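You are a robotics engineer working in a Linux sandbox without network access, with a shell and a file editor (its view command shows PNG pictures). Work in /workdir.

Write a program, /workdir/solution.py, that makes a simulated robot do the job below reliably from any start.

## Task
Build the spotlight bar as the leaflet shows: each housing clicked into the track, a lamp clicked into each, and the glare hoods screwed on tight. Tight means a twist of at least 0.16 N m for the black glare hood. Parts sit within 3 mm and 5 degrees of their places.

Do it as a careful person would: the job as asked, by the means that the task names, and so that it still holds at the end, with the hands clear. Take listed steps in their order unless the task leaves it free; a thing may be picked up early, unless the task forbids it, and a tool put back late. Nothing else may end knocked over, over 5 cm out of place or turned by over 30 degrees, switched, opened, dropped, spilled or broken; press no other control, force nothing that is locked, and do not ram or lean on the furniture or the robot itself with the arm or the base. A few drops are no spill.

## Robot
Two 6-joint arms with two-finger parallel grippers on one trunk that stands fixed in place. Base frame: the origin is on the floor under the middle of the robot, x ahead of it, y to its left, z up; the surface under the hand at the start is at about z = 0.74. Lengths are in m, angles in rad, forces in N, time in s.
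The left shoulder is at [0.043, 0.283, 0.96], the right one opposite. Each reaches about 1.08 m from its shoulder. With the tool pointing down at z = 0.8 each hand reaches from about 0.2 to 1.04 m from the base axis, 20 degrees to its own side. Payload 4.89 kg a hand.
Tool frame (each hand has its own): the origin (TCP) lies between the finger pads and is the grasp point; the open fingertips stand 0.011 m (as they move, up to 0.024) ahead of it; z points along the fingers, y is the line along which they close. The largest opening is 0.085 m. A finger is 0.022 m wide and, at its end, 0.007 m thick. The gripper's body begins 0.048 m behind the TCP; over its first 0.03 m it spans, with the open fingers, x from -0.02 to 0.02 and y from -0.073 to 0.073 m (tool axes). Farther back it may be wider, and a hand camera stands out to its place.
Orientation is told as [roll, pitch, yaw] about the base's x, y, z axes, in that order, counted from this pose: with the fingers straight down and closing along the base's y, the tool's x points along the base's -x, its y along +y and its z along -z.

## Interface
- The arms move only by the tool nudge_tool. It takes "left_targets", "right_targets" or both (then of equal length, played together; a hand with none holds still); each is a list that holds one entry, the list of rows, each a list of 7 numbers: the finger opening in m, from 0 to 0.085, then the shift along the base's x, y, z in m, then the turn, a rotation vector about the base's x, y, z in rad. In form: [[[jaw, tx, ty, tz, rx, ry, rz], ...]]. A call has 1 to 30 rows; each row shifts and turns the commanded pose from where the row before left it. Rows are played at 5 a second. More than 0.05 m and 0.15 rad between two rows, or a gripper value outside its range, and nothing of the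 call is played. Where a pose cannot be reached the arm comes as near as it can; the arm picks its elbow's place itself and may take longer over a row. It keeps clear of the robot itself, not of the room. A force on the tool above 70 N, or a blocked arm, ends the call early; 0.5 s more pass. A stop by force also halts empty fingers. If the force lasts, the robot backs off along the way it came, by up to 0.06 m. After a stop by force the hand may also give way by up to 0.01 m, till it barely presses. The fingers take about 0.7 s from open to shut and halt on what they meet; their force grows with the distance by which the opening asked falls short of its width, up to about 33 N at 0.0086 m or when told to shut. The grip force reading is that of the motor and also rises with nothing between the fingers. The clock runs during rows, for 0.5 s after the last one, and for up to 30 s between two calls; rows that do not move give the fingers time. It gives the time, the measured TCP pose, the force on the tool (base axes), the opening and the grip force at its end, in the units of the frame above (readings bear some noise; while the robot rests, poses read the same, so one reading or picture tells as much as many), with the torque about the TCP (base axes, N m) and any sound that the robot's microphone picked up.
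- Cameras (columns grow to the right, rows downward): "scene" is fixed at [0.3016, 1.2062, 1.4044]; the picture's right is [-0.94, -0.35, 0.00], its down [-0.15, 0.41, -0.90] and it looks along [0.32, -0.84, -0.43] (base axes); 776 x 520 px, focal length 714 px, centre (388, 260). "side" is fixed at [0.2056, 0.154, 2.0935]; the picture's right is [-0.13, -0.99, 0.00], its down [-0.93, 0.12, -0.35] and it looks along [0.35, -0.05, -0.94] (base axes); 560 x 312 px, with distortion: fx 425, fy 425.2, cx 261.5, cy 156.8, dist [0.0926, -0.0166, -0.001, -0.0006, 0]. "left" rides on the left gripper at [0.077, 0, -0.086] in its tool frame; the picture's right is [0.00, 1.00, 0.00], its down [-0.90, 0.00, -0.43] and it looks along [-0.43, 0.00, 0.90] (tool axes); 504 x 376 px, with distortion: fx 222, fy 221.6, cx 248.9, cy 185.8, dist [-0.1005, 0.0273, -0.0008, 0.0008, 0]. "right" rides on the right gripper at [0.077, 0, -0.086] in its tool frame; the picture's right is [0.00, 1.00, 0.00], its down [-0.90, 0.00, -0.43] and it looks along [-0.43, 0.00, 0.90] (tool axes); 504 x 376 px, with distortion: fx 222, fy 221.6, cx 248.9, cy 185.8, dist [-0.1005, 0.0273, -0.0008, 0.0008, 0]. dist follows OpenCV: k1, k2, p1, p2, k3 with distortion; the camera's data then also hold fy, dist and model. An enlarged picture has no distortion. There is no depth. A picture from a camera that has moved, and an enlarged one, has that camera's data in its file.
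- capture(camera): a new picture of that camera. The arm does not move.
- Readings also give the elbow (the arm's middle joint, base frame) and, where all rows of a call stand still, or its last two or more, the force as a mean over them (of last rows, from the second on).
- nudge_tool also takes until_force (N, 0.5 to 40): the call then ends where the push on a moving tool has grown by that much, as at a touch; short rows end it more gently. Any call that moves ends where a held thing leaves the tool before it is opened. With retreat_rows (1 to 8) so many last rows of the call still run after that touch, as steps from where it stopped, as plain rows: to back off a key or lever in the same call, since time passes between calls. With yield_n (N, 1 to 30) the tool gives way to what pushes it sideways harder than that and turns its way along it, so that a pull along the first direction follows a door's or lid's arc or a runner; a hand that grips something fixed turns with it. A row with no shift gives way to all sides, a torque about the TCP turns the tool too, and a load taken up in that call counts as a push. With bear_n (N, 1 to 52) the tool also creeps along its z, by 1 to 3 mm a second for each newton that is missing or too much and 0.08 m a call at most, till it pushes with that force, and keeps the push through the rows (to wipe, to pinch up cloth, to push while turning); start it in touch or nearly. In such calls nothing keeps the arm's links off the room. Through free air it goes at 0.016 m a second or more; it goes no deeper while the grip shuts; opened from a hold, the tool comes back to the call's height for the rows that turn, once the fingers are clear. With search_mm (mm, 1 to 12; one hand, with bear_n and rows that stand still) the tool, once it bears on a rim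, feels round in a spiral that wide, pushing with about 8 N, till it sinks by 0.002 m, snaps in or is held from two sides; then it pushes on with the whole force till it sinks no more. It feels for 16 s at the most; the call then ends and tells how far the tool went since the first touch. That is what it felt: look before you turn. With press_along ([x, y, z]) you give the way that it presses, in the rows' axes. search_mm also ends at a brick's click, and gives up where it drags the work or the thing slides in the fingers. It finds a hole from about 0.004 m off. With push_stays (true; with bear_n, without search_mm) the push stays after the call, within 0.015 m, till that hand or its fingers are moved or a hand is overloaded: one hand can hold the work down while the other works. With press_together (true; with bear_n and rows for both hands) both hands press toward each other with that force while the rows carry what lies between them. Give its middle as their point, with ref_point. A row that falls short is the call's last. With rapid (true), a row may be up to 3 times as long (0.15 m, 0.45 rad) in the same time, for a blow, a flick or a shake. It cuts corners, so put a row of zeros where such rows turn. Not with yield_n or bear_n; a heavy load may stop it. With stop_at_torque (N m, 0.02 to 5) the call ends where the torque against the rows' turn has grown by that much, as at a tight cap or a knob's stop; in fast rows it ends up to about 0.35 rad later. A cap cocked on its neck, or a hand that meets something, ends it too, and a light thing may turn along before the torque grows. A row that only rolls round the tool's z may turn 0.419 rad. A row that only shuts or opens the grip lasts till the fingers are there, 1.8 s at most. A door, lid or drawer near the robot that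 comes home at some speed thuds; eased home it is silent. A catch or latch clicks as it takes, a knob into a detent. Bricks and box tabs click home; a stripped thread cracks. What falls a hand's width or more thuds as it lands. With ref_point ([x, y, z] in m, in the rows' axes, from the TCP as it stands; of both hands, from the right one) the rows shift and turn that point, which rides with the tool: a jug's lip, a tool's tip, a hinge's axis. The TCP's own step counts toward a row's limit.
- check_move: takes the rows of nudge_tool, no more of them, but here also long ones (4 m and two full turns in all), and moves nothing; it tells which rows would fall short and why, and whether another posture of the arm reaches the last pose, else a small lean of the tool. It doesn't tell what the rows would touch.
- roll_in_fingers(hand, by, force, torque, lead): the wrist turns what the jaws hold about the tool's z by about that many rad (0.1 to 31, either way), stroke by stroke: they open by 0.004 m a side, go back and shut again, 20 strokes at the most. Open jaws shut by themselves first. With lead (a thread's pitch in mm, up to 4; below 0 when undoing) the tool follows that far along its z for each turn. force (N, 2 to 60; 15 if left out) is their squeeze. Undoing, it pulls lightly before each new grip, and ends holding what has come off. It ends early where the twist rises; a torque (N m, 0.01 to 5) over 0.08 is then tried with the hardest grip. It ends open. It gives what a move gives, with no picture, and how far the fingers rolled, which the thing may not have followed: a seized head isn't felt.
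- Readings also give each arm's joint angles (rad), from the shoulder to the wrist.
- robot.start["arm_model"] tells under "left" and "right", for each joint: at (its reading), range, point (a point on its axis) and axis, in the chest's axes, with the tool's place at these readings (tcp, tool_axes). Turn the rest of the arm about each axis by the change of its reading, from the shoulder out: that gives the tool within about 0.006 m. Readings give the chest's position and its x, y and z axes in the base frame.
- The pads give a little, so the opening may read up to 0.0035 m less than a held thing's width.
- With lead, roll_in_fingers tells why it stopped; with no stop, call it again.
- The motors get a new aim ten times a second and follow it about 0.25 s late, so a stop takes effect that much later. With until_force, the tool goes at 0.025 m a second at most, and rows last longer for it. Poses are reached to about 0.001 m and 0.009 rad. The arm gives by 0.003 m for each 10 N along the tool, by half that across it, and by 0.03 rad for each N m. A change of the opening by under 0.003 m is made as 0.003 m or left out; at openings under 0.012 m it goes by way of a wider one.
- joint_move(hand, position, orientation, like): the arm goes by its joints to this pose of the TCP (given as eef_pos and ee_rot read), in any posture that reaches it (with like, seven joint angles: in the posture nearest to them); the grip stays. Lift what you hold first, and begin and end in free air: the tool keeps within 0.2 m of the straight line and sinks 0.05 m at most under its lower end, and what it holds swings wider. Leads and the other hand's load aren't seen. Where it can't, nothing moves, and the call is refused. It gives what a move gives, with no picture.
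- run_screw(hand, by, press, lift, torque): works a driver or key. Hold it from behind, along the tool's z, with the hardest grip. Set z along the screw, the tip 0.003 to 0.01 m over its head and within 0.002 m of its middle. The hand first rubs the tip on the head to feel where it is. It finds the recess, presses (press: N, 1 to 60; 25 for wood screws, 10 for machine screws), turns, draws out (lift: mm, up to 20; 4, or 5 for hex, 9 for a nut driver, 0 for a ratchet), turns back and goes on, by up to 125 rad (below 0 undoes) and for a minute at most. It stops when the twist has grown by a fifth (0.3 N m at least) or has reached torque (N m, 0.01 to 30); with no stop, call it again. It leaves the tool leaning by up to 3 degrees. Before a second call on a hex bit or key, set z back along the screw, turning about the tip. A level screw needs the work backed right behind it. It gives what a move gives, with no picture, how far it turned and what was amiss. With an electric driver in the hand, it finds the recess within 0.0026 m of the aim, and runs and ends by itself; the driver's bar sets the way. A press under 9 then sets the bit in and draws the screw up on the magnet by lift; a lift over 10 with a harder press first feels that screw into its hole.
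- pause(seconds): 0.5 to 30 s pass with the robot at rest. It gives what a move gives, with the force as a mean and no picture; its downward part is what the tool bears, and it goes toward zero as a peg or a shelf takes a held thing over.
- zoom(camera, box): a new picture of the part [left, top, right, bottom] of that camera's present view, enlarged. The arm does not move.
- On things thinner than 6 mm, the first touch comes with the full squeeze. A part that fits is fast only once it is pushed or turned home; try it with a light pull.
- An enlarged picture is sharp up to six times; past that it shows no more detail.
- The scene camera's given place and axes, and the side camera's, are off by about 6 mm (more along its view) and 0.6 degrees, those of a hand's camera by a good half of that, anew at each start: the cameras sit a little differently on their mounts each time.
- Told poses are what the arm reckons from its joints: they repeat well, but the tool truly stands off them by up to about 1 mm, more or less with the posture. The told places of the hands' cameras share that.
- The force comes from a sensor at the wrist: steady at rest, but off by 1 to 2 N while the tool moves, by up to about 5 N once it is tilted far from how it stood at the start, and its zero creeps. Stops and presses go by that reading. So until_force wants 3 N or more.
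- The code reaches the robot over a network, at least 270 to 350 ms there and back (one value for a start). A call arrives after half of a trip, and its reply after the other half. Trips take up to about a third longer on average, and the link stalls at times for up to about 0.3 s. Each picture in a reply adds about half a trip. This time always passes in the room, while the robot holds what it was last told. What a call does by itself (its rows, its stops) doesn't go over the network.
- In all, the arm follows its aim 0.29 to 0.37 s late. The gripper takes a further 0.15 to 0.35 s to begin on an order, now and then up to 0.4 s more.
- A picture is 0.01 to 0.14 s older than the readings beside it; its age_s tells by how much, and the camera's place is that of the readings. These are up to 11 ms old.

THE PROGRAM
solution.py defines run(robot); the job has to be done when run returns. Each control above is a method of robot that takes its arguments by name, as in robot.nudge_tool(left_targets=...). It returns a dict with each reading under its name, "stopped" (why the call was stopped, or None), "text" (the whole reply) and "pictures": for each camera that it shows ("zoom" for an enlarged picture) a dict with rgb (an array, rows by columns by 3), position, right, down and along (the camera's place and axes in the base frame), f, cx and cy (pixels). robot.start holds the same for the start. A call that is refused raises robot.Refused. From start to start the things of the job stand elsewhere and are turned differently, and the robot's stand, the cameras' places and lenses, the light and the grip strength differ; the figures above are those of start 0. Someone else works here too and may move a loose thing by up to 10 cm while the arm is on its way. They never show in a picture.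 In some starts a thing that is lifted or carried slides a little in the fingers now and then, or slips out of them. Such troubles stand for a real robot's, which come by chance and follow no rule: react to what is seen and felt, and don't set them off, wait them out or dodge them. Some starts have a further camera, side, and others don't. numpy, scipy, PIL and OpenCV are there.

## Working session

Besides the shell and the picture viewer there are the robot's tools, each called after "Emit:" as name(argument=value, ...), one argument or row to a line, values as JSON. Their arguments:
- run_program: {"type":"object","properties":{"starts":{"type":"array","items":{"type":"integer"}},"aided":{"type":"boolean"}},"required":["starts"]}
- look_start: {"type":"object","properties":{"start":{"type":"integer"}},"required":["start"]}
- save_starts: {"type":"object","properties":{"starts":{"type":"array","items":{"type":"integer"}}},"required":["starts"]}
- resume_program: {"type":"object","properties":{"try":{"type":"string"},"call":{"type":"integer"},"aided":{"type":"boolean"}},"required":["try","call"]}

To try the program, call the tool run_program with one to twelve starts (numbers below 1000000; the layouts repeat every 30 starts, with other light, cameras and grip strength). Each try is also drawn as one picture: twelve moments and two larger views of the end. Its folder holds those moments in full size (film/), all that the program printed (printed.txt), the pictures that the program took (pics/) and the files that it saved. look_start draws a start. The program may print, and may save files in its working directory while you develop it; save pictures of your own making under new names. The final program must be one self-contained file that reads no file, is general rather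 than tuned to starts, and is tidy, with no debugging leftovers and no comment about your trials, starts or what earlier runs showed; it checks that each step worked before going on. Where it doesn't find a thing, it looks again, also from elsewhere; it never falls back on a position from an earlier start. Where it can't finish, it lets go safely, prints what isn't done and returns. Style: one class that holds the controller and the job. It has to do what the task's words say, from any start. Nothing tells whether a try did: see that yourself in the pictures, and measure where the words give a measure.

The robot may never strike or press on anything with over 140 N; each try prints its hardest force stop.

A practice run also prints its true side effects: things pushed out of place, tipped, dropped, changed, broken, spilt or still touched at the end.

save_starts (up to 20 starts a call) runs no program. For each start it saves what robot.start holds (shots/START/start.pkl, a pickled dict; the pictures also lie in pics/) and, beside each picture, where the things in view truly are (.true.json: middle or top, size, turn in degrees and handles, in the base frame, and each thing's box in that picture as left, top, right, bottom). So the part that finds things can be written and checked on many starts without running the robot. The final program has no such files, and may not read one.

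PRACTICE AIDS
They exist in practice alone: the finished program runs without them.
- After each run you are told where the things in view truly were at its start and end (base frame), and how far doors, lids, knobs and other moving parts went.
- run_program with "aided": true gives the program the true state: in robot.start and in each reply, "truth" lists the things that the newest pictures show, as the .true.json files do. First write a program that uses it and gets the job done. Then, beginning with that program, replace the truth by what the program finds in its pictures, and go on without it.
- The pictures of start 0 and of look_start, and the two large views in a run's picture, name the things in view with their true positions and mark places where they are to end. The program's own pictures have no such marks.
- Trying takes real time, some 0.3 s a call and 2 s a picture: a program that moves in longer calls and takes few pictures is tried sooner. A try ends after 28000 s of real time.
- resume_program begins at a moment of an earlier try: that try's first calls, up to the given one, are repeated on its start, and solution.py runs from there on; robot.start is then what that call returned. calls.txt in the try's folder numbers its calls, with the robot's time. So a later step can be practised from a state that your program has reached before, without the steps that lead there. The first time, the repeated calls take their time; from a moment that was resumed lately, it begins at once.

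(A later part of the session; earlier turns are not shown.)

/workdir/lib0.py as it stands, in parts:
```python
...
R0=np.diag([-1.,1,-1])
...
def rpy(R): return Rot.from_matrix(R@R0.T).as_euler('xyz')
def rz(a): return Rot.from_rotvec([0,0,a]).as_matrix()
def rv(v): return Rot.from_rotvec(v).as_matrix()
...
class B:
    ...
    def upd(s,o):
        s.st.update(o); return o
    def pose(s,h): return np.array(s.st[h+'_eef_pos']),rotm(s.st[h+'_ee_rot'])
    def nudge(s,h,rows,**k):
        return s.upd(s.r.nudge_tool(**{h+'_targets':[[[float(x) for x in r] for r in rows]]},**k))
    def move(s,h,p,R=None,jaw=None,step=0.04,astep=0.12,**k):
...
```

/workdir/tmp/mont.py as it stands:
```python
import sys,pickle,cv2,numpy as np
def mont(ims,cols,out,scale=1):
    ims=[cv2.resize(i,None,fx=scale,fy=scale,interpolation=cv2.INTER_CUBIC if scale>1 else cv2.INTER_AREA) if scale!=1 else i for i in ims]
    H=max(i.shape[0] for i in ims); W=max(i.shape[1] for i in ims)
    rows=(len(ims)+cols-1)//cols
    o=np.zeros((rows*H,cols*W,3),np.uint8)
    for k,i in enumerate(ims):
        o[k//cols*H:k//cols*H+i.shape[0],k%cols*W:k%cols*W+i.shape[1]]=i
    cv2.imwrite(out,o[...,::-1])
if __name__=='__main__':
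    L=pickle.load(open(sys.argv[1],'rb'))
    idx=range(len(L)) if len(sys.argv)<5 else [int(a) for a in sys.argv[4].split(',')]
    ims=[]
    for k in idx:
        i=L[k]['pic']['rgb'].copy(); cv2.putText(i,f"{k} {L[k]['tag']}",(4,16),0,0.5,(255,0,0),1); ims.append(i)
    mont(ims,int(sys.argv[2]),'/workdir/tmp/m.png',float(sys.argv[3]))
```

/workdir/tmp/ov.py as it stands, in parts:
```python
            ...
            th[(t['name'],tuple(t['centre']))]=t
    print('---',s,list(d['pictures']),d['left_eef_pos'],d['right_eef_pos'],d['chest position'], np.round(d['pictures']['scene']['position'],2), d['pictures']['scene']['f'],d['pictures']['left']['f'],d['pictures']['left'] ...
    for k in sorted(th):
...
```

View /workdir/tmp/m.png

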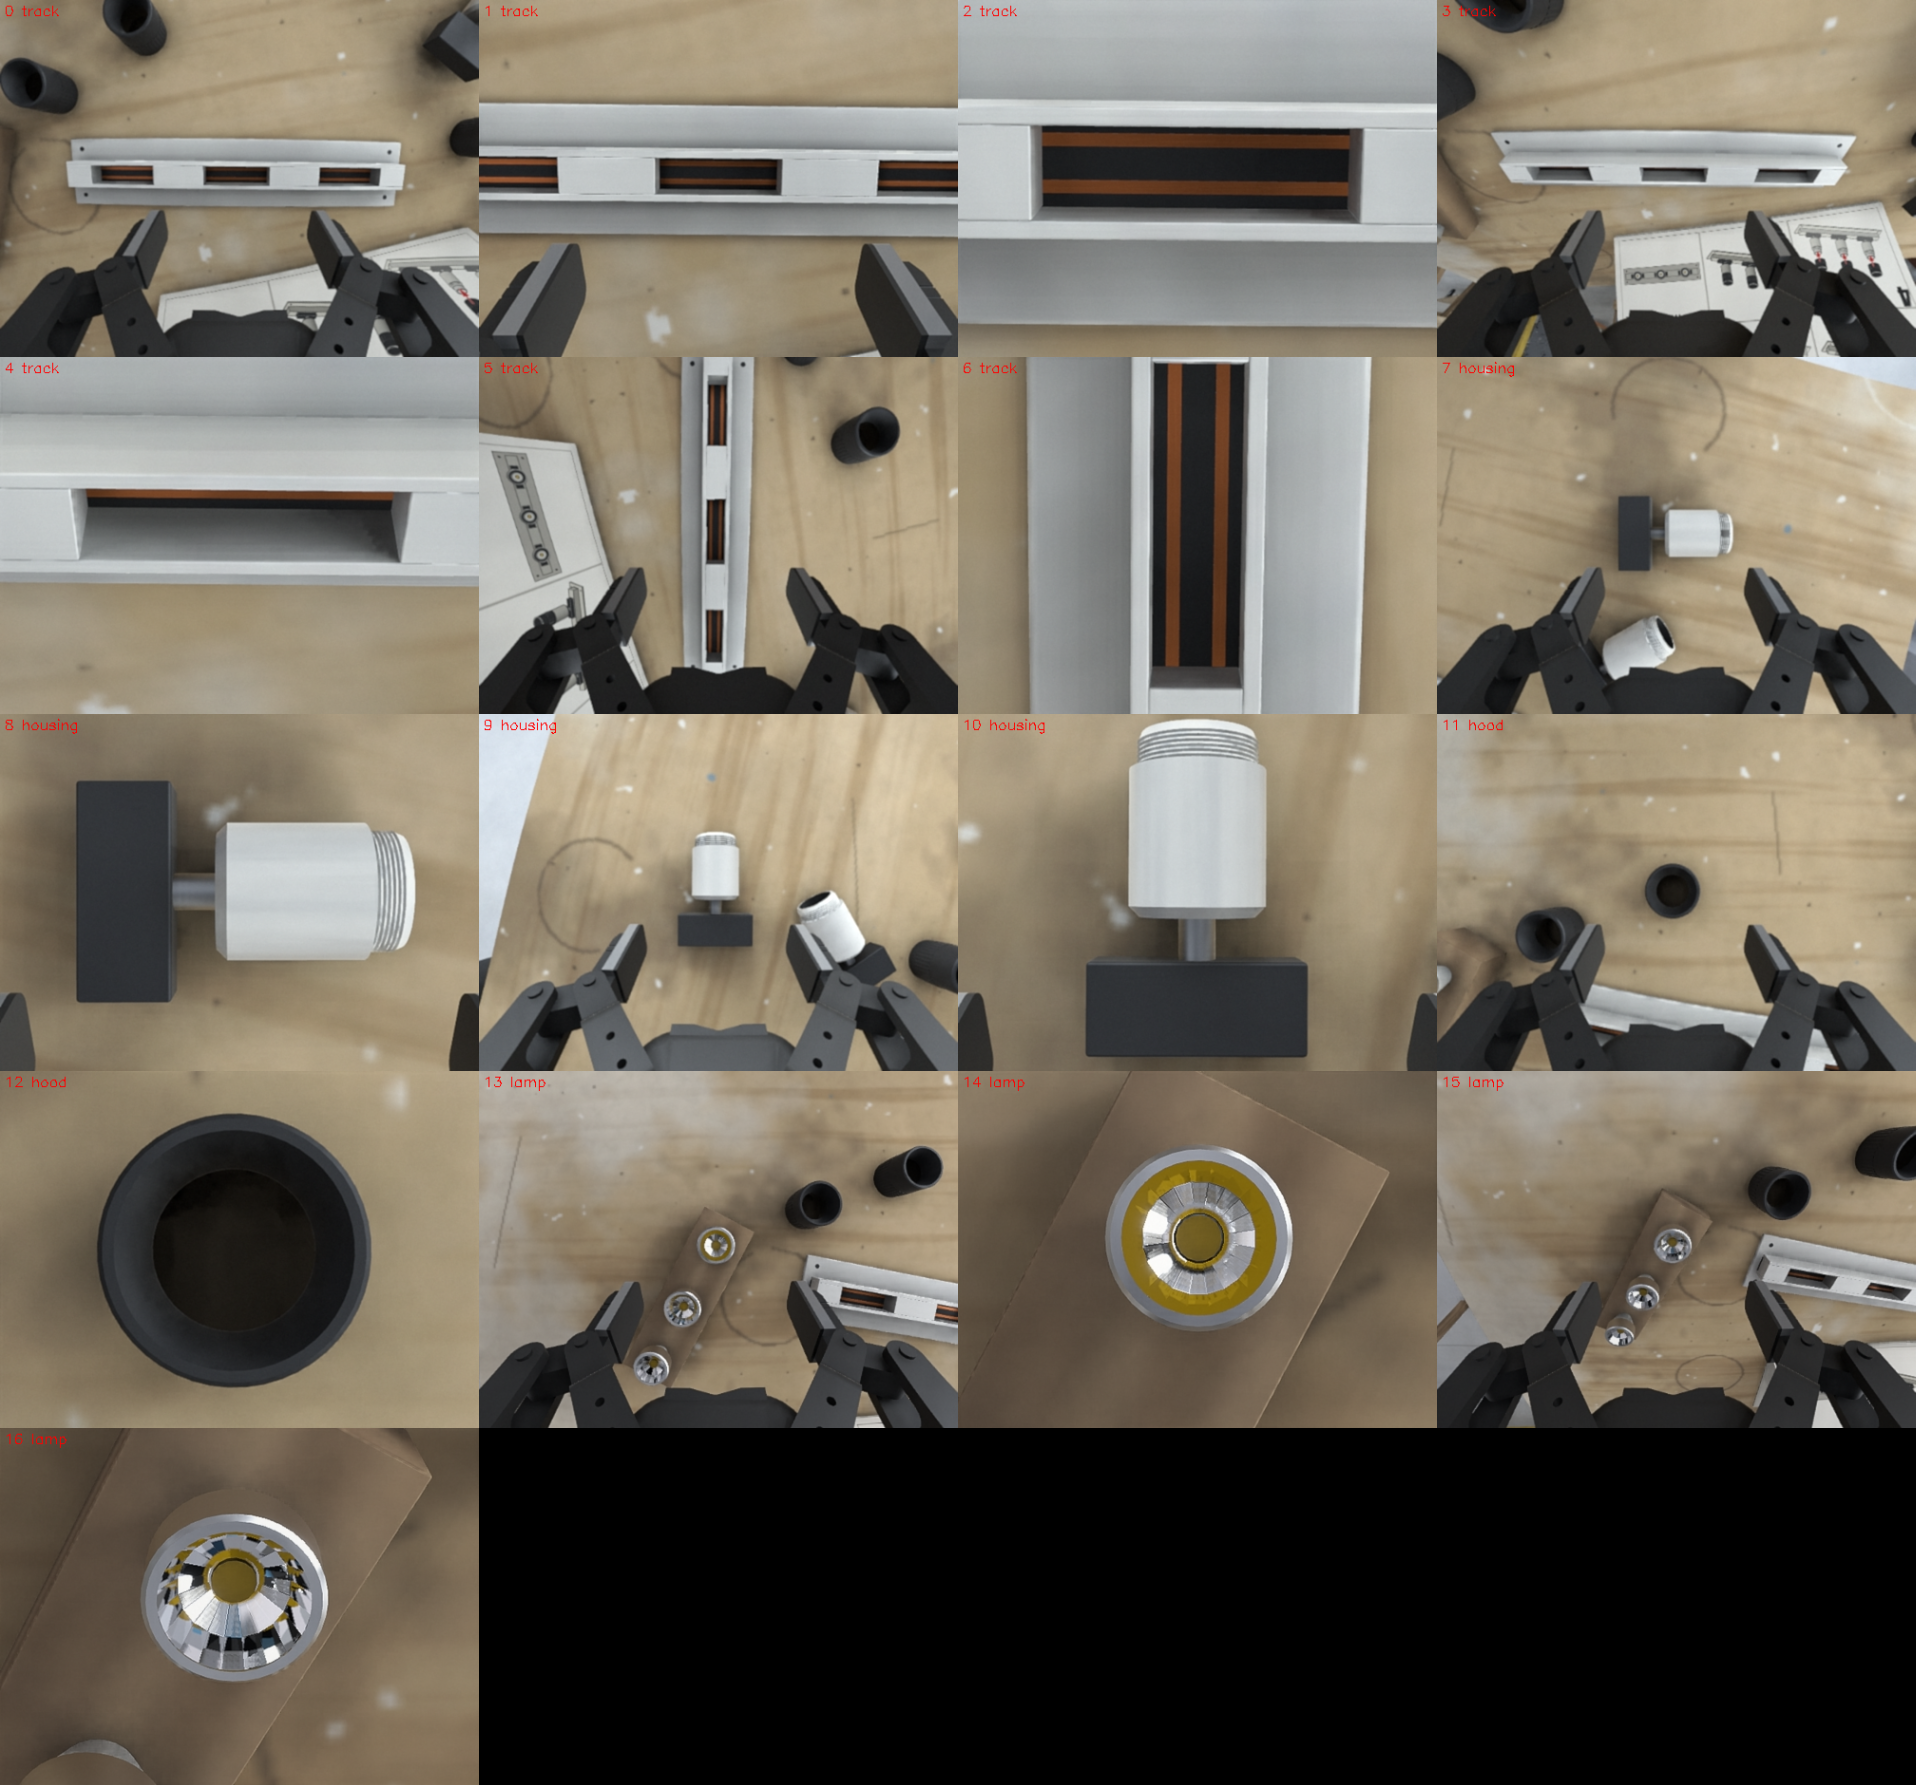

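```bash
cd /workdir; cat > tmp/rect.py <<'E'
import sys,pickle,cv2,numpy as np
sys.path.insert(0,'/workdir/tmp')
from mont import mont
def proj(p,X):
    R=np.array([p['right'],p['down'],p['along']]); c=(X-p['position'])@R.T
    x=c[...,0]/c[...,2]; y=c[...,1]/c[...,2]
    if 'dist' in p:
        k1,k2,p1,p2,k3=p['dist']; r=x*x+y*y; g=1+k1*r+k2*r*r+k3*r**3
        x,y=x*g+2*p1*x*y+p2*(r+2*x*x),y*g+p1*(r+2*y*y)+2*p2*x*y
    return np.stack([p['f']*x+p['cx'],p.get('fy',p['f'])*y+p['cy']],-1)
def rect(p,c,yaw,w,h,res,grid=10):
    u=np.array([np.cos(yaw),np.sin(yaw),0]); v=np.array([np.sin(yaw),-np.cos(yaw),0])
    a,b=np.meshgrid(np.arange(-w/2,w/2,res),np.arange(-h/2,h/2,res))
    m=proj(p,np.array(c)+a[...,None]*u+b[...,None]*v).astype(np.float32)
    im=cv2.remap(p['rgb'],m[...,0],m[...,1],cv2.INTER_CUBIC)
    if grid:
      for k in range(-40,41):
        x=int(round((k*grid*1e-3+w/2)/res)); y=int(round((k*grid*1e-3+h/2)/res))
        cv2.line(im,(x,0),(x,10),(255,0,0)); cv2.putText(im,str(k*grid),(x-8,22),0,0.35,(255,0,0))
        cv2.line(im,(0,y),(10,y),(255,0,0)); cv2.putText(im,str(k*grid),(12,y+4),0,0.35,(255,0,0))
    return im
if __name__=='__main__':
    L=pickle.load(open('runs/004_start0/log.pkl','rb'))
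    for l in L[:3]: print({k:v for k,v in l['pic'].items() if k!='rgb'},l['pic']['rgb'].shape,l['pose'])
    y=np.radians(79)
    a=rect(L[0]['pic'],[0.756,0.08,0.766],y,0.48,0.11,0.00025)
    b=np.hstack([rect(L[k]['pic'],[0.756,0.08,0.766],y,0.096,0.06,0.0001,5) for k in (2,6)])
    c=np.hstack([rect(L[8]['pic'],[0.505,0.395,0.7625],np.radians(104),0.12,0.09,0.000125,5),rect(L[10]['pic'],[0.505,0.395,0.7625],np.radians(104),0.12,0.09,0.000125,5)])
    cv2.imwrite('tmp/m.png',np.vstack([a[:,:1920],b[:,:1920],c[:,:1920]])[...,::-1])
E
python3 tmp/rect.py
```

```text
{'position': array([0.7248, 0.0844, 0.9835]), 'right': array([1.897e-01, 9.819e-01, 5.000e-04]), 'down': array([ 0.9716, -0.1878,  0.1442]), 'along': array([ 0.1417, -0.0268, -0.9896]), 'f': 222.0, 'cx': 248.9, 'cy': 185.8, 'fy': 221.6, 'dist': array([-0.1005,  0.0273, -0.0008,  0.0008,  0.    ]), 'model': 'radial', 'age_s': 0.02} (376, 504, 3) (array([0.7729, 0.0761, 0.8781]), array([[-0.9371997 ,  0.19140607, -0.29158264],
       [ 0.18218657,  0.98150908,  0.05871953],
       [ 0.29743029,  0.00190949, -0.95474163]]))
{'position': array([0.7247, 0.0844, 0.9836]), 'right': array([1.896e-01, 9.819e-01, 6.000e-04]), 'down': array([ 0.9716, -0.1877,  0.1444]), 'along': array([ 0.1419, -0.0268, -0.9895]), 'f': 422.3, 'cx': 252.2, 'cy': 187.3, 'age_s': 0.05} (376, 504, 3) (array([0.7729, 0.0761, 0.8781]), array([[-0.9371997 ,  0.19140607, -0.29158264],
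       [ 0.18218657,  0.98150908,  0.05871953],
       [ 0.29743029,  0.00190949, -0.95474163]]))
{'position': array([0.7247, 0.0844, 0.9836]), 'right': array([1.896e-01, 9.819e-01, 6.000e-04]), 'down': array([ 0.9716, -0.1877,  0.1444]), 'along': array([ 0.1419, -0.0268, -0.9895]), 'f': 1098.9, 'cx': 251.4, 'cy': 187.0, 'age_s': 0.033} (376, 504, 3) (array([0.7729, 0.0761, 0.8781]), array([[-0.9371997 ,  0.19140607, -0.29158264],
       [ 0.18218657,  0.98150908,  0.05871953],
       [ 0.29743029,  0.00190949, -0.95474163]]))
```

View /workdir/tmp/m.png

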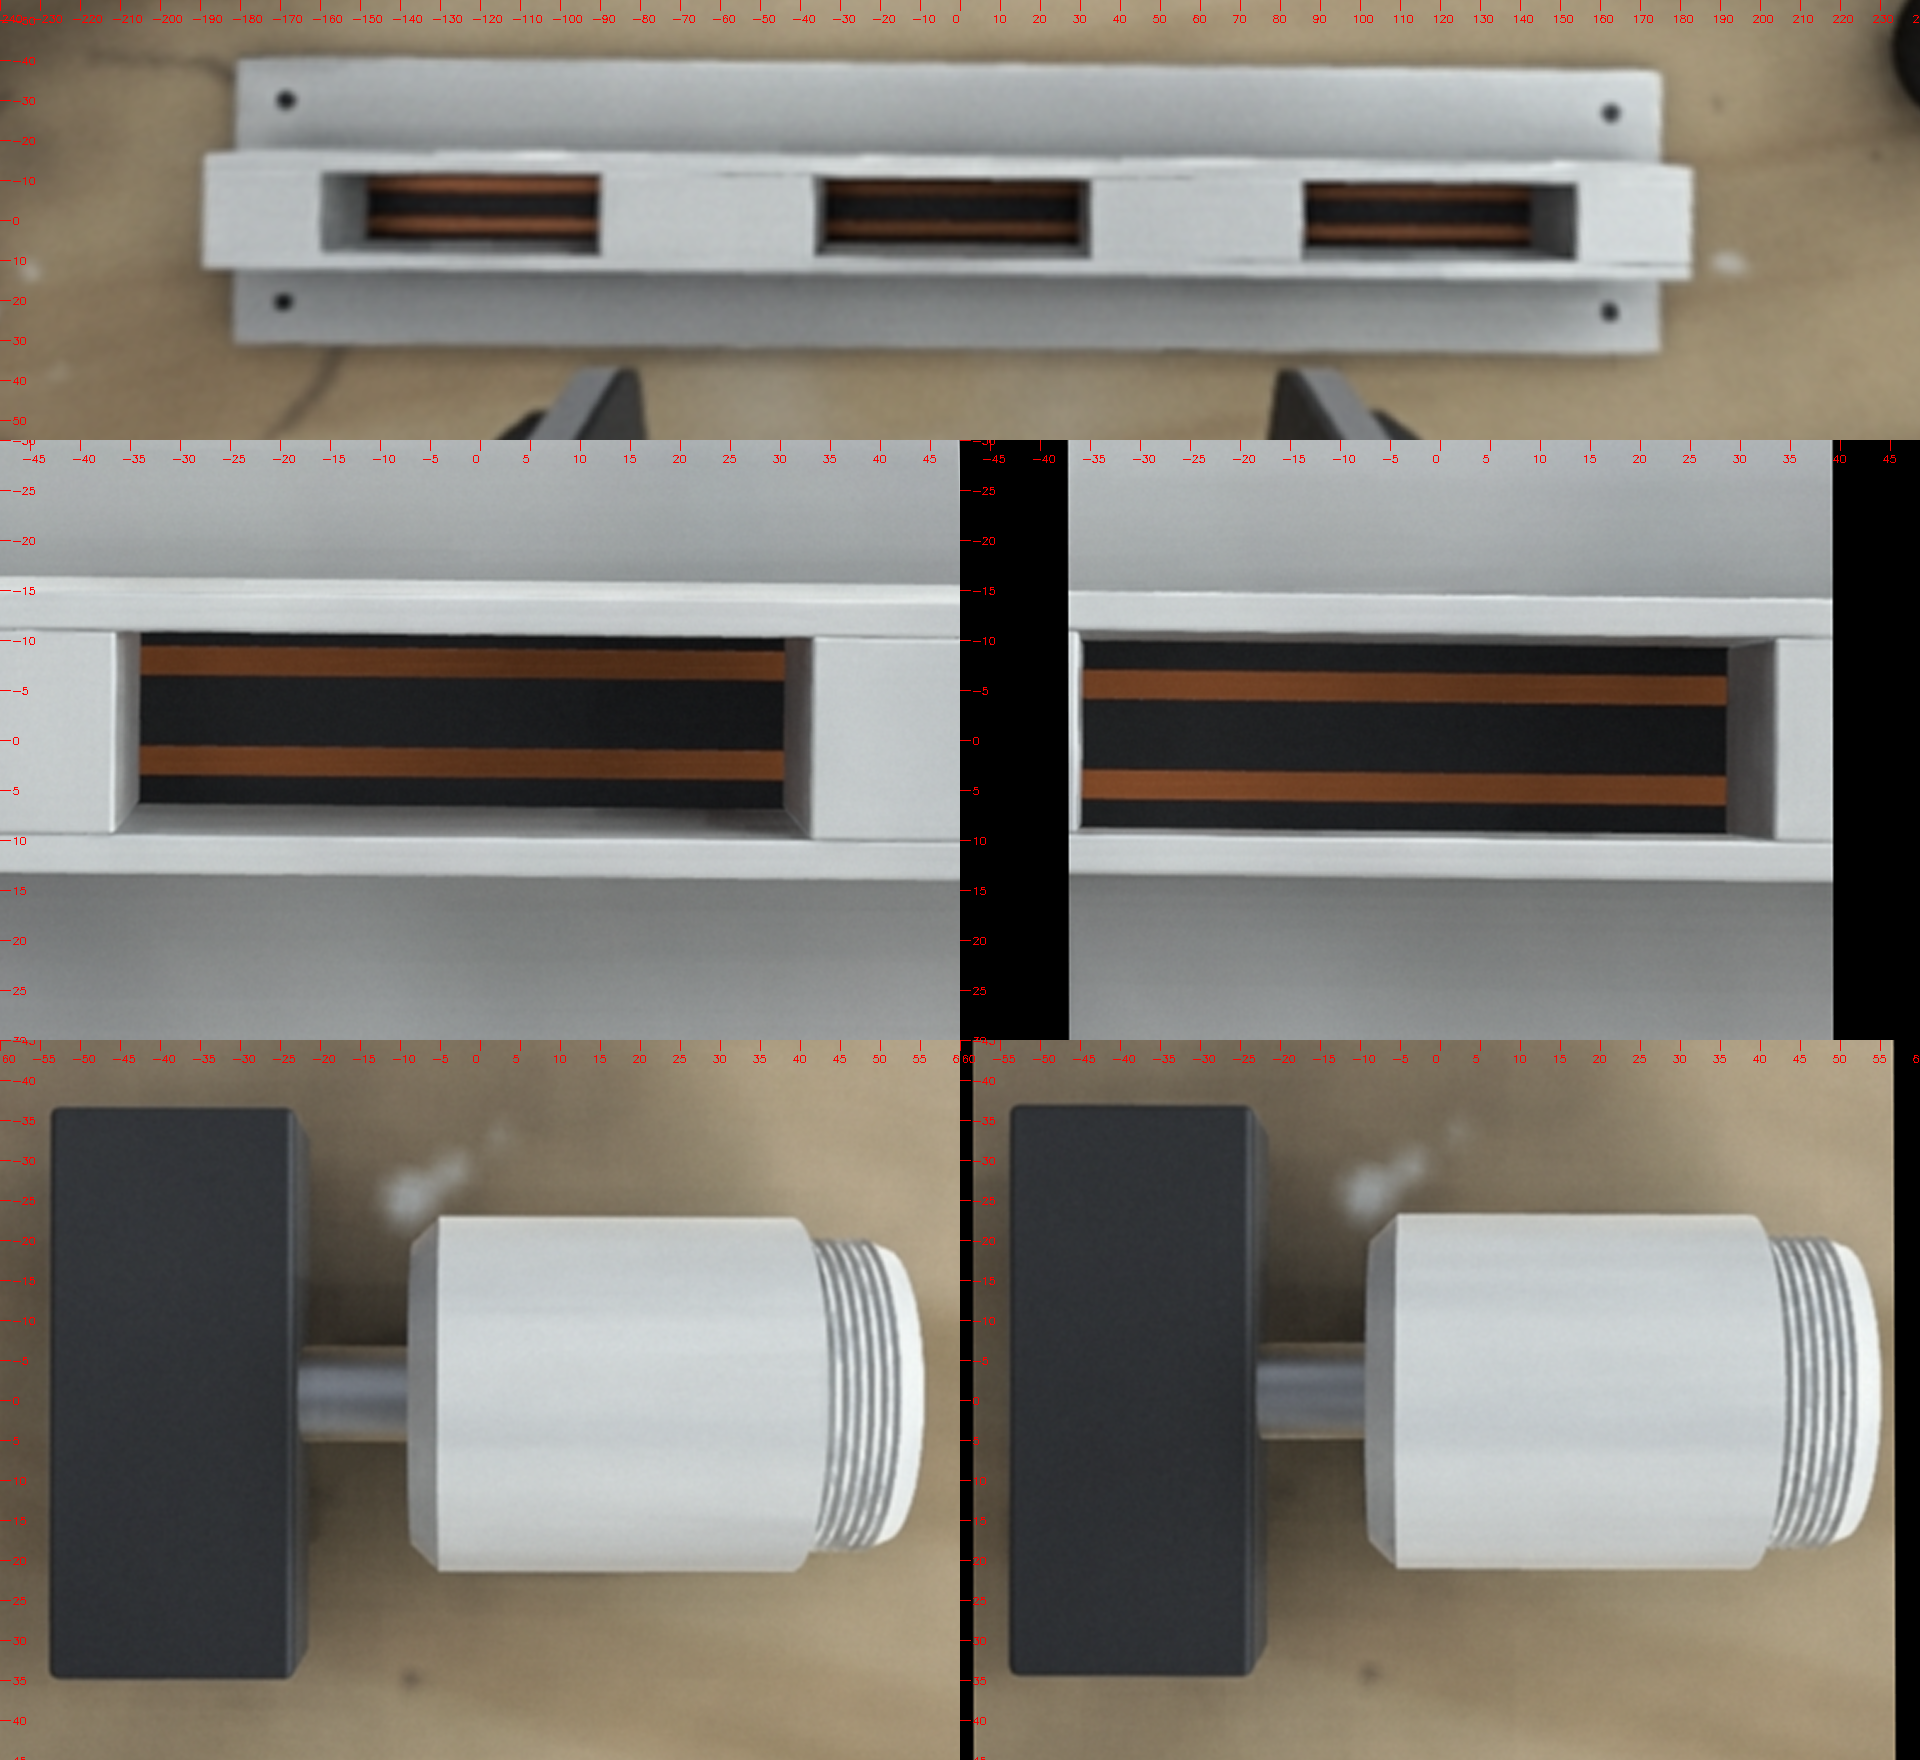

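```bash
cd /workdir; cat > solution.py <<'E'
import sys; sys.path.insert(0,'/workdir')
from lib0 import *
def run(robot):
    b=B(robot)
    h='left'
    def err(p,R,tag):
        q,Q=b.pose(h); print(tag,b.st['clock'],np.round((q-p)*1e3,1),np.round(Rot.from_matrix(Q@R.T).as_rotvec()*1e3),b.st[h+'_contact_force'],b.st[h+'_torque'])
    for p,R in (([0.6,0.2,0.9],rv([0,-0.78,0])@R0),([0.7,0.1,0.9],R0)):
        p=np.array(p)
        b.move(h,p,R); err(p,R,'first')
        b.upd(robot.pause(seconds=0.5)); err(p,R,'pause')
        b.nudge(h,[[0.085,0,0,0,0,0,0]]); err(p,R,'zero')
        b.nudge(h,[[0.085,0,0,0,0,0,0]]*3); err(p,R,'zero')
        for i in range(4):
            b.move(h,p,R); err(p,R,'again')
        for i in range(4):
            b.nudge(h,[[0.085,0,0,-0.003,0,0,0]]*2); p=p+[0,0,-0.006]; err(p,R,'down')
        for i in range(4):
            b.nudge(h,[[0.085,0.0003,0,0,0,0,0]]); p=p+[0.0003,0,0]; err(p,R,'x')
        for i in range(4):
            b.nudge(h,[[0.085,0,0,0,0,0,0.003]]); R=rz(0.003)@R; err(p,R,'rz')
    print(b.st['text'])
    print(robot.check_move(left_targets=[[[0.085,0.6,0,0,0,0,0]]])['text'])
    print(robot.check_move(left_targets=[[[0.085,0.0,0,0,0,0,3.1]]]))
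    print(robot.check_move(left_targets=[[[0.085,0.0,0,0,0,0,1]]]))
E
```

```text
(no output)
```

Emit:
run_program(
  starts=[0],
)

```text
start 0: the program ran to its end; ended at 55 s after 43 calls; force stops 0; side effects: none; picture: runs/005_start0/film.png
truly, at the start (base frame, m): white lighting track middle [0.756, 0.08, 0.753], turned 79.0 degrees; white spot housing middle [0.505, 0.395, 0.762], turned -166.0 degrees; white spot housing middle [0.876, 0.455, 0.762], turned 162.0 degrees; white spot housing middle [0.639, 0.374, 0.762], turned -135.0 degrees; reflector lamp middle [0.665, -0.221, 0.782], turned -118.0 degrees; reflector lamp middle [0.724, -0.253, 0.782], turned -118.0 degrees; reflector lamp middle [0.784, -0.286, 0.782], turned -118.0 degrees; black glare hood middle [0.767, 0.377, 0.762], turned -146.0 degrees; black glare hood middle [0.58, 0.009, 0.762], turned 132.0 degrees; black glare hood middle [0.622, -0.111, 0.762], turned 90.0 degrees; wooden lamp block middle [0.724, -0.253, 0.757], turned -118.0 degrees
truly, at the end (base frame, m): white lighting track middle [0.756, 0.08, 0.753], turned 79.0 degrees; white spot housing middle [0.505, 0.395, 0.762], turned -166.0 degrees; white spot housing middle [0.876, 0.455, 0.762], turned 162.0 degrees; white spot housing middle [0.639, 0.374, 0.762], turned -135.0 degrees; reflector lamp middle [0.665, -0.221, 0.782], turned -118.0 degrees; reflector lamp middle [0.724, -0.253, 0.782], turned -118.0 degrees; reflector lamp middle [0.784, -0.286, 0.782], turned -118.0 degrees; black glare hood middle [0.767, 0.377, 0.762], turned -146.0 degrees; black glare hood middle [0.58, 0.009, 0.762], turned 132.0 degrees; black glare hood middle [0.622, -0.111, 0.762],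 turned 90.0 degrees; leaflet middle [0.988, 0.163, 0.873], turned -89.0 degrees; wooden lamp block middle [0.724, -0.253, 0.757], turned -118.0 degrees
] [0.08, 0.05, 0.0]
again 37.5 [ 0.3  0.3 -0.3] [ 0. -1.  2.] [0.4, -0.3, 0.3] [0.03, 0.06, 0.0]
again 38.7 [-0.3 -1.  -0.2] [-2.  7. -7.] [-0.2, -0.2, -0.3] [0.03, -0.02, 0.02]
down 40.1 [-0.3 -1.  -0.2] [-2.  5. -5.] [-0.2, -0.3, 0.7] [0.05, -0.02, 0.02]
down 41.6 [ 0.  -0.8 -0.2] [-2.  5. -5.] [0.7, -0.3, 0.0] [0.04, 0.09, 0.02]
down 43.0 [-0.1 -0.8 -0.1] [-2.  5. -5.] [-0.1, -0.5, 0.6] [0.08, -0.01, 0.01]
down 44.4 [-0.2 -0.8 -0.3] [-2.  5. -5.] [0.4, -0.6, 0.4] [0.08, 0.06, 0.02]
x 45.7 [-0.5 -0.8 -0.1] [-2.  5. -5.] [0.6, -0.7, -0.1] [0.1, 0.07, 0.02]
x 46.9 [-0.8 -0.8 -0.2] [-2.  5. -5.] [0.1, -0.7, 0.4] [0.1, 0.01, 0.02]
x 48.2 [-0.3 -0.4 -0.3] [-2.  5. -5.] [0.3, -0.6, -0.2] [0.07, 0.04, 0.02]
x 49.4 [-0.6 -0.4 -0.2] [-2.  5. -5.] [0.1, -0.7, 0.0] [0.08, 0.01, 0.02]
rz 50.6 [-0.6 -0.4 -0.3] [-2.  5. -8.] [0.2, -0.5, -0.4] [0.06, 0.03, 0.03]
rz 51.8 [-0.6 -0.4 -0.2] [-2.  5. -2.] [-0.4, -0.7, 0.0] [0.1, -0.04, 0.01]
rz 53.0 [-0.6 -0.4 -0.3] [-2.  5. -5.] [0.3, -0.3, -0.3] [0.03, 0.04, 0.0]
rz 54.2 [-0.6 -0.4 -0.2] [-2.  5. -8.] [-0.1, -0.6, 0.0] [0.08, -0.01, 0.01]
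clock: 54.2
left_eef_pos: [0.7006, 0.0996, 0.8758]
left_ee_rot: [-0.002, 0.005, 0.004]
left_contact_force: [-0.1, -0.6, 0.0]
left_torque: [0.08, -0.01, 0.01]
left_width: 0.0853
left_finger_force: 0.0
left_joint angles: [0.274, 0.648, 0.0, 1.401, 2.046, 1.567, 0.278]
left_elbow: [0.3051, 0.3442, 1.2989]
right_eef_pos: [0.517, -0.2155, 1.0749]
right_ee_rot: [0.0, 0.0, 0.002]
right_contact_force: [0.3, 0.0, -0.2]
right_torque: [-0.02, 0.04, -0.01]
right_width: 0.0853
right_finger_force: 0.0
right_joint angles: [0.15, -0.009, 0.0, 1.754, 1.745, 1.571, 0.147]
right_elbow: [0.0552, -0.4142, 1.3849]
left joints allow a turn about the tool's z of: [3.316, -2.618]
chest position: [0.0001, -0.0, 0.96]
chest axes: [[1.0, 0.0, 0.0], [0.0, 1.0, 0.0], [0.0, 0.0, 1.0]]
left hand would fall short: row 1 (row 1: joint 3 at its end (1 is at the shoulder); short by 0.388 m and 0.0 rad; no clear posture reaches the last pose from here)
{'stopped': None, 'text': 'left hand would fall short: row 1 (row 1: joint 6 at its end (1 is at the shoulder); short by 0.002 m and 0.314 rad; another posture of the arm reaches the last pose)', 'left hand would fall short': 'row 1 (row 1: joint 6 at its end (1 is at the shoulder); short by 0.002 m and 0.314 rad; another posture of the arm reaches the last pose)', 'pictures': {}}
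{'stopped': None, 'text': 'every row is in reach', 'every row is in reach': '', 'pictures': {}}
```

```bash
cd /workdir; cat $(ls -d runs/* | tail -1)/printed.txt | head -34
```

```text
first 2.3 [ 0.4 -0.2  0.4] [-1.  4.  2.] [3.3, -0.8, 2.1] [-0.01, 0.54, 0.18]
pause 3.8 [ 0.5 -0.1  0.1] [-1.  2.  3.] [2.9, -1.0, 2.3] [0.01, 0.53, 0.2]
zero 5.0 [ 0.5 -0.1  0.1] [-1.  2.  3.] [3.2, -1.1, 2.2] [0.02, 0.55, 0.21]
zero 6.6 [ 0.5 -0.1  0.1] [-1.  2.  3.] [3.0, -1.1, 2.5] [0.01, 0.57, 0.22]
again 7.8 [0.4 0.  0. ] [ 2. -6. -7.] [3.4, -1.4, 2.4] [0.05, 0.6, 0.24]
again 9.1 [-0.9  0.5  0.1] [-1.  3.  4.] [2.9, -1.4, 1.9] [0.05, 0.5, 0.24]
again 10.3 [ 0.3 -0.5  0.2] [-1.  5.  4.] [2.6, -0.8, 1.9] [0.01, 0.48, 0.18]
again 11.6 [ 0.2 -0.4  0.1] [ 3. -4. -4.] [3.4, -0.9, 1.4] [0.01, 0.48, 0.19]
down 13.0 [ 0.1  0.2 -0.4] [ 3. -4. -4.] [3.3, -1.5, 2.1] [0.06, 0.56, 0.25]
down 14.3 [ 0.   0.1 -0.3] [ 3. -4. -4.] [2.6, -1.0, 2.2] [0.03, 0.5, 0.21]
down 15.8 [ 0.1  0.1 -0.8] [ 3. -4. -4.] [3.4, -0.8, 2.3] [0.02, 0.59, 0.19]
down 17.2 [ 0.3 -0.1 -0.5] [ 3. -4. -4.] [3.2, -1.0, 2.1] [0.02, 0.54, 0.2]
x 18.5 [ 0.  -0.1 -0.6] [ 3. -4. -4.] [3.3, -1.0, 2.2] [0.02, 0.57, 0.21]
x 19.8 [-0.3 -0.1 -0.6] [ 3. -4. -4.] [3.6, -1.1, 2.2] [0.03, 0.59, 0.22]
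x 21.0 [ 0.   0.4 -0.6] [ 3. -4. -4.] [3.2, -1.1, 2.4] [0.04, 0.58, 0.22]
x 22.3 [-0.3  0.3 -0.6] [ 3. -4. -4.] [3.2, -0.9, 1.9] [0.01, 0.53, 0.2]
rz 23.4 [-0.3  0.3 -0.6] [ 3. -4. -7.] [3.1, -0.9, 2.0] [0.02, 0.51, 0.2]
rz 24.6 [-0.4  0.2 -0.6] [ 3. -4. -1.] [3.2, -0.5, 2.1] [-0.01, 0.54, 0.17]
rz 25.9 [-0.3  0.3 -0.6] [ 3. -4. -4.] [3.2, -0.8, 1.7] [0.01, 0.5, 0.19]
rz 27.1 [-0.3  0.3 -0.6] [ 3. -4. -7.] [2.9, -0.9, 2.0] [0.02, 0.51, 0.21]
first 29.6 [ 0.2  0.  -0.1] [2. 0. 0.] [0.3, 0.0, -0.1] [0.0, 0.04, 0.0]
pause 31.0 [ 0.2  0.2 -0.1] [ 0. -1.  2.] [0.7, -0.2, -0.2] [0.01, 0.1, 0.0]
zero 32.2 [ 0.2  0.2 -0.2] [ 0. -1.  2.] [0.6, -0.4, -0.3] [0.05, 0.09, 0.0]
zero 33.9 [ 0.2  0.2 -0.2] [ 0. -1.  2.] [0.2, -0.3, -0.3] [0.03, 0.04, 0.0]
again 35.1 [ 0.2  0.2 -0.2] [ 0. -1.  2.] [0.2, -0.1, -0.1] [0.0, 0.03, -0.01]
again 36.3 [0.1 0.3 0.9] [ 0. -1.  2.] [0.4, -0.6, 0.0] [0.08, 0.05, 0.0]
again 37.5 [ 0.3  0.3 -0.3] [ 0. -1.  2.] [0.4, -0.3, 0.3] [0.03, 0.06, 0.0]
again 38.7 [-0.3 -1.  -0.2] [-2.  7. -7.] [-0.2, -0.2, -0.3] [0.03, -0.02, 0.02]
down 40.1 [-0.3 -1.  -0.2] [-2.  5. -5.] [-0.2, -0.3, 0.7] [0.05, -0.02, 0.02]
down 41.6 [ 0.  -0.8 -0.2] [-2.  5. -5.] [0.7, -0.3, 0.0] [0.04, 0.09, 0.02]
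down 43.0 [-0.1 -0.8 -0.1] [-2.  5. -5.] [-0.1, -0.5, 0.6] [0.08, -0.01, 0.01]
down 44.4 [-0.2 -0.8 -0.3] [-2.  5. -5.] [0.4, -0.6, 0.4] [0.08, 0.06, 0.02]
x 45.7 [-0.5 -0.8 -0.1] [-2.  5. -5.] [0.6, -0.7, -0.1] [0.1, 0.07, 0.02]
x 46.9 [-0.8 -0.8 -0.2] [-2.  5. -5.] [0.1, -0.7, 0.4] [0.1, 0.01, 0.02]
```

```bash
cd /workdir; cat > solution.py <<'E'
import sys; sys.path.insert(0,'/workdir')
from lib0 import *
def run(robot):
    b=B(robot)
    h='left'
    p=np.array([0.7,0.1,0.9]); R=R0
    b.move(h,p,R)
    b.upd(robot.pause(seconds=1))
    p0=p.copy()
    def scan(d,n):
        nonlocal p,R
        out=[]
        for i in range(n):
            b.nudge(h,[[0.085,*d]]); p=p+d[:3]; R=rv(d[3:])@R
            q,Q=b.pose(h)
            out.append(' '.join('%.1f'%v for v in (p-p0)*1e3)+'|'+' '.join('%.0f'%v for v in rpy(R)*1e3)+' -> '+' '.join('%.1f'%v for v in (q-p0)*1e3)+'|'+' '.join('%.0f'%v for v in rpy(Q)*1e3))
        print('\n'.join(out)); print()
    scan([0.00025,0,0,0,0,0],12)
    scan([-0.00025,0,0,0,0,0],8)
    scan([0,0.00025,0,0,0,0],10)
    scan([0,0,0.00025,0,0,0],10)
    scan([0,0,0,0,0,0.002],12)
    scan([0,0,0,0,0,-0.002],8)
    scan([0,0,0,0.002,0,0],10)
E
```

```text
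(no output)
```

Emit:
run_program(
  starts=[0],
  aided=true,
)

```text
start 0: the program ran to its end; ended at 90 s after 72 calls; force stops 0; side effects: none; picture: runs/006_start0/film.png
truly, at the start (base frame, m): white lighting track middle [0.756, 0.08, 0.753], turned 79.0 degrees; white spot housing middle [0.505, 0.395, 0.762], turned -166.0 degrees; white spot housing middle [0.876, 0.455, 0.762], turned 162.0 degrees; white spot housing middle [0.639, 0.374, 0.762], turned -135.0 degrees; reflector lamp middle [0.665, -0.221, 0.782], turned -118.0 degrees; reflector lamp middle [0.724, -0.253, 0.782], turned -118.0 degrees; reflector lamp middle [0.784, -0.286, 0.782], turned -118.0 degrees; black glare hood middle [0.767, 0.377, 0.762], turned -146.0 degrees; black glare hood middle [0.58, 0.009, 0.762], turned 132.0 degrees; black glare hood middle [0.622, -0.111, 0.762], turned 90.0 degrees; wooden lamp block middle [0.724, -0.253, 0.757], turned -118.0 degrees
truly, at the end (base frame, m): white lighting track middle [0.756, 0.08, 0.753], turned 79.0 degrees; white spot housing middle [0.505, 0.395, 0.762], turned -166.0 degrees; white spot housing middle [0.876, 0.455, 0.762], turned 162.0 degrees; white spot housing middle [0.639, 0.374, 0.762], turned -135.0 degrees; reflector lamp middle [0.665, -0.221, 0.782], turned -118.0 degrees; reflector lamp middle [0.724, -0.253, 0.782], turned -118.0 degrees; reflector lamp middle [0.784, -0.286, 0.782], turned -118.0 degrees; black glare hood middle [0.767, 0.377, 0.762], turned -146.0 degrees; black glare hood middle [0.58, 0.009, 0.762], turned 132.0 degrees; black glare hood middle [0.622, -0.111, 0.762], turned 90.0 degrees; leaflet middle [0.988, 0.163, 0.873], turned -89.0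 degrees; wooden lamp block middle [0.724, -0.253, 0.757], turned -118.0 degrees
-> 2.2 -0.2 -0.8|-1 2 0
2.7 0.0 0.0|0 0 0 -> 2.1 -0.2 -0.8|-1 2 0
3.0 0.0 0.0|0 0 0 -> 2.2 -0.2 -0.8|-1 2 0

2.7 0.0 0.0|0 0 0 -> 2.2 -0.2 -0.8|-1 2 0
2.5 0.0 0.0|0 0 0 -> 2.2 -0.2 -0.8|-1 2 0
2.2 0.0 0.0|0 0 0 -> 2.1 -0.2 -0.8|-1 2 0
2.0 0.0 0.0|0 0 0 -> 2.2 -0.2 -0.8|-1 2 0
1.7 0.0 0.0|0 0 0 -> 2.1 -0.2 -0.8|-1 2 0
1.5 0.0 0.0|0 0 0 -> 1.3 -0.5 -0.7|-1 2 0
1.2 0.0 0.0|0 0 0 -> 1.3 -0.5 -0.8|-1 2 0
1.0 0.0 0.0|0 0 0 -> 1.3 -0.5 -0.8|-1 2 0

1.0 0.3 0.0|0 0 0 -> 1.0 0.6 -0.7|-1 2 0
1.0 0.5 0.0|0 0 0 -> 1.0 0.6 -0.8|-1 2 0
1.0 0.8 0.0|0 0 0 -> 1.0 0.5 -0.8|-1 2 0
1.0 1.0 0.0|0 0 0 -> 1.0 0.5 -0.8|-1 2 0
1.0 1.3 0.0|0 0 0 -> 1.0 0.6 -0.8|-1 2 0
1.0 1.5 0.0|0 0 0 -> 0.7 1.5 -0.7|-1 2 0
1.0 1.8 0.0|0 0 0 -> 0.6 1.5 -0.8|-1 2 0
1.0 2.0 0.0|0 0 0 -> 0.6 1.5 -0.8|-1 2 0
1.0 2.3 0.0|0 0 0 -> 0.6 1.5 -0.8|-1 2 0
1.0 2.5 0.0|0 0 0 -> 0.6 1.5 -0.8|-1 2 0

1.0 2.5 0.2|0 0 0 -> 0.6 1.5 -0.8|-1 2 0
1.0 2.5 0.5|0 0 0 -> 1.6 1.7 0.2|-1 2 0
1.0 2.5 0.7|0 0 0 -> 1.6 1.6 0.2|-1 2 0
1.0 2.5 1.0|0 0 0 -> 1.6 1.6 0.2|-1 2 0
1.0 2.5 1.2|0 0 0 -> 1.6 1.6 0.2|-1 2 0
1.0 2.5 1.5|0 0 0 -> 1.6 1.6 0.2|-1 2 0
1.0 2.5 1.7|0 0 0 -> 1.6 1.6 0.2|-1 2 0
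1.0 2.5 2.0|0 0 0 -> 1.6 2.0 1.2|-1 2 0
1.0 2.5 2.2|0 0 0 -> 1.6 2.0 1.2|-1 2 0
1.0 2.5 2.5|0 0 0 -> 1.6 2.0 1.2|-1 2 0

1.0 2.5 2.5|0 0 2 -> 1.6 1.9 1.2|-1 2 0
1.0 2.5 2.5|0 0 4 -> 1.6 1.9 1.2|-1 2 0
1.0 2.5 2.5|0 0 6 -> 1.6 1.9 1.2|-2 2 9
1.0 2.5 2.5|0 0 8 -> 1.6 1.9 1.2|-2 2 9
1.0 2.5 2.5|0 0 10 -> 1.6 1.9 1.2|-2 2 9
1.0 2.5 2.5|0 0 12 -> 1.6 2.0 1.2|-2 2 9
1.0 2.5 2.5|0 0 14 -> 1.6 2.0 1.2|-2 2 9
1.0 2.5 2.5|0 0 16 -> 1.6 2.0 1.2|-2 2 17
1.0 2.5 2.5|0 0 18 -> 1.6 2.0 1.2|-2 2 17
1.0 2.5 2.5|0 0 20 -> 1.6 1.9 1.2|-2 2 17
1.0 2.5 2.5|0 0 22 -> 1.6 2.0 1.2|-2 2 17
1.0 2.5 2.5|0 0 24 -> 1.6 2.0 1.2|-2 2 26

1.0 2.5 2.5|0 0 22 -> 1.6 2.0 1.2|-2 2 26
1.0 2.5 2.5|0 0 20 -> 1.6 2.0 1.3|-2 2 18
1.0 2.5 2.5|0 0 18 -> 1.6 2.0 1.3|-2 2 18
1.0 2.5 2.5|0 0 16 -> 1.6 2.0 1.2|-2 2 18
1.0 2.5 2.5|0 0 14 -> 1.6 2.0 1.3|-2 2 18
1.0 2.5 2.5|0 0 12 -> 1.6 2.0 1.3|-2 2 8
1.0 2.5 2.5|0 0 10 -> 1.6 2.0 1.3|-2 2 8
1.0 2.5 2.5|0 0 8 -> 1.6 2.0 1.3|-2 2 8

1.0 2.5 2.5|2 -0 8 -> 1.6 2.0 1.3|-2 2 8
1.0 2.5 2.5|4 -0 8 -> 1.6 2.0 1.3|-2 2 8
1.0 2.5 2.5|6 -0 8 -> 1.2 2.6 1.1|7 5 9
1.0 2.5 2.5|8 -0 8 -> 1.3 2.4 1.2|5 5 9
1.0 2.5 2.5|10 -0 8 -> 1.3 2.4 1.2|5 5 9
1.0 2.5 2.5|12 -0 8 -> 1.2 2.4 1.3|8 -3 9
1.0 2.5 2.5|14 -0 8 -> 1.2 2.4 1.2|8 -3 9
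1.0 2.5 2.5|16 -0 8 -> 1.1 2.3 1.1|17 0 9
1.0 2.5 2.5|18 -0 8 -> 1.2 2.3 1.2|17 0 9
1.0 2.5 2.5|20 -0 8 -> 1.2 2.3 1.2|17 0 9
```

```bash
cd /workdir; cat $(ls -d runs/* | tail -1)/printed.txt | head -42
```

```text
0.2 0.0 0.0|0 0 0 -> 0.2 0.0 -0.7|-1 2 0
0.5 0.0 0.0|0 0 0 -> 0.2 0.0 -0.7|-1 2 0
0.7 0.0 0.0|0 0 0 -> 1.0 0.5 -0.9|-1 2 0
1.0 0.0 0.0|0 0 0 -> 1.1 0.5 -0.8|-1 2 0
1.2 0.0 0.0|0 0 0 -> 1.1 0.5 -0.8|-1 2 0
1.5 0.0 0.0|0 0 0 -> 1.1 0.5 -0.8|-1 2 0
1.7 0.0 0.0|0 0 0 -> 1.1 0.5 -0.8|-1 2 0
2.0 0.0 0.0|0 0 0 -> 2.2 -0.2 -1.0|-1 2 0
2.2 0.0 0.0|0 0 0 -> 2.1 -0.2 -0.8|-1 2 0
2.5 0.0 0.0|0 0 0 -> 2.2 -0.2 -0.8|-1 2 0
2.7 0.0 0.0|0 0 0 -> 2.1 -0.2 -0.8|-1 2 0
3.0 0.0 0.0|0 0 0 -> 2.2 -0.2 -0.8|-1 2 0

2.7 0.0 0.0|0 0 0 -> 2.2 -0.2 -0.8|-1 2 0
2.5 0.0 0.0|0 0 0 -> 2.2 -0.2 -0.8|-1 2 0
2.2 0.0 0.0|0 0 0 -> 2.1 -0.2 -0.8|-1 2 0
2.0 0.0 0.0|0 0 0 -> 2.2 -0.2 -0.8|-1 2 0
1.7 0.0 0.0|0 0 0 -> 2.1 -0.2 -0.8|-1 2 0
1.5 0.0 0.0|0 0 0 -> 1.3 -0.5 -0.7|-1 2 0
1.2 0.0 0.0|0 0 0 -> 1.3 -0.5 -0.8|-1 2 0
1.0 0.0 0.0|0 0 0 -> 1.3 -0.5 -0.8|-1 2 0

1.0 0.3 0.0|0 0 0 -> 1.0 0.6 -0.7|-1 2 0
1.0 0.5 0.0|0 0 0 -> 1.0 0.6 -0.8|-1 2 0
1.0 0.8 0.0|0 0 0 -> 1.0 0.5 -0.8|-1 2 0
1.0 1.0 0.0|0 0 0 -> 1.0 0.5 -0.8|-1 2 0
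1.0 1.3 0.0|0 0 0 -> 1.0 0.6 -0.8|-1 2 0
1.0 1.5 0.0|0 0 0 -> 0.7 1.5 -0.7|-1 2 0
1.0 1.8 0.0|0 0 0 -> 0.6 1.5 -0.8|-1 2 0
1.0 2.0 0.0|0 0 0 -> 0.6 1.5 -0.8|-1 2 0
1.0 2.3 0.0|0 0 0 -> 0.6 1.5 -0.8|-1 2 0
1.0 2.5 0.0|0 0 0 -> 0.6 1.5 -0.8|-1 2 0

1.0 2.5 0.2|0 0 0 -> 0.6 1.5 -0.8|-1 2 0
1.0 2.5 0.5|0 0 0 -> 1.6 1.7 0.2|-1 2 0
1.0 2.5 0.7|0 0 0 -> 1.6 1.6 0.2|-1 2 0
1.0 2.5 1.0|0 0 0 -> 1.6 1.6 0.2|-1 2 0
1.0 2.5 1.2|0 0 0 -> 1.6 1.6 0.2|-1 2 0
1.0 2.5 1.5|0 0 0 -> 1.6 1.6 0.2|-1 2 0
1.0 2.5 1.7|0 0 0 -> 1.6 1.6 0.2|-1 2 0
1.0 2.5 2.0|0 0 0 -> 1.6 2.0 1.2|-1 2 0
1.0 2.5 2.2|0 0 0 -> 1.6 2.0 1.2|-1 2 0
```

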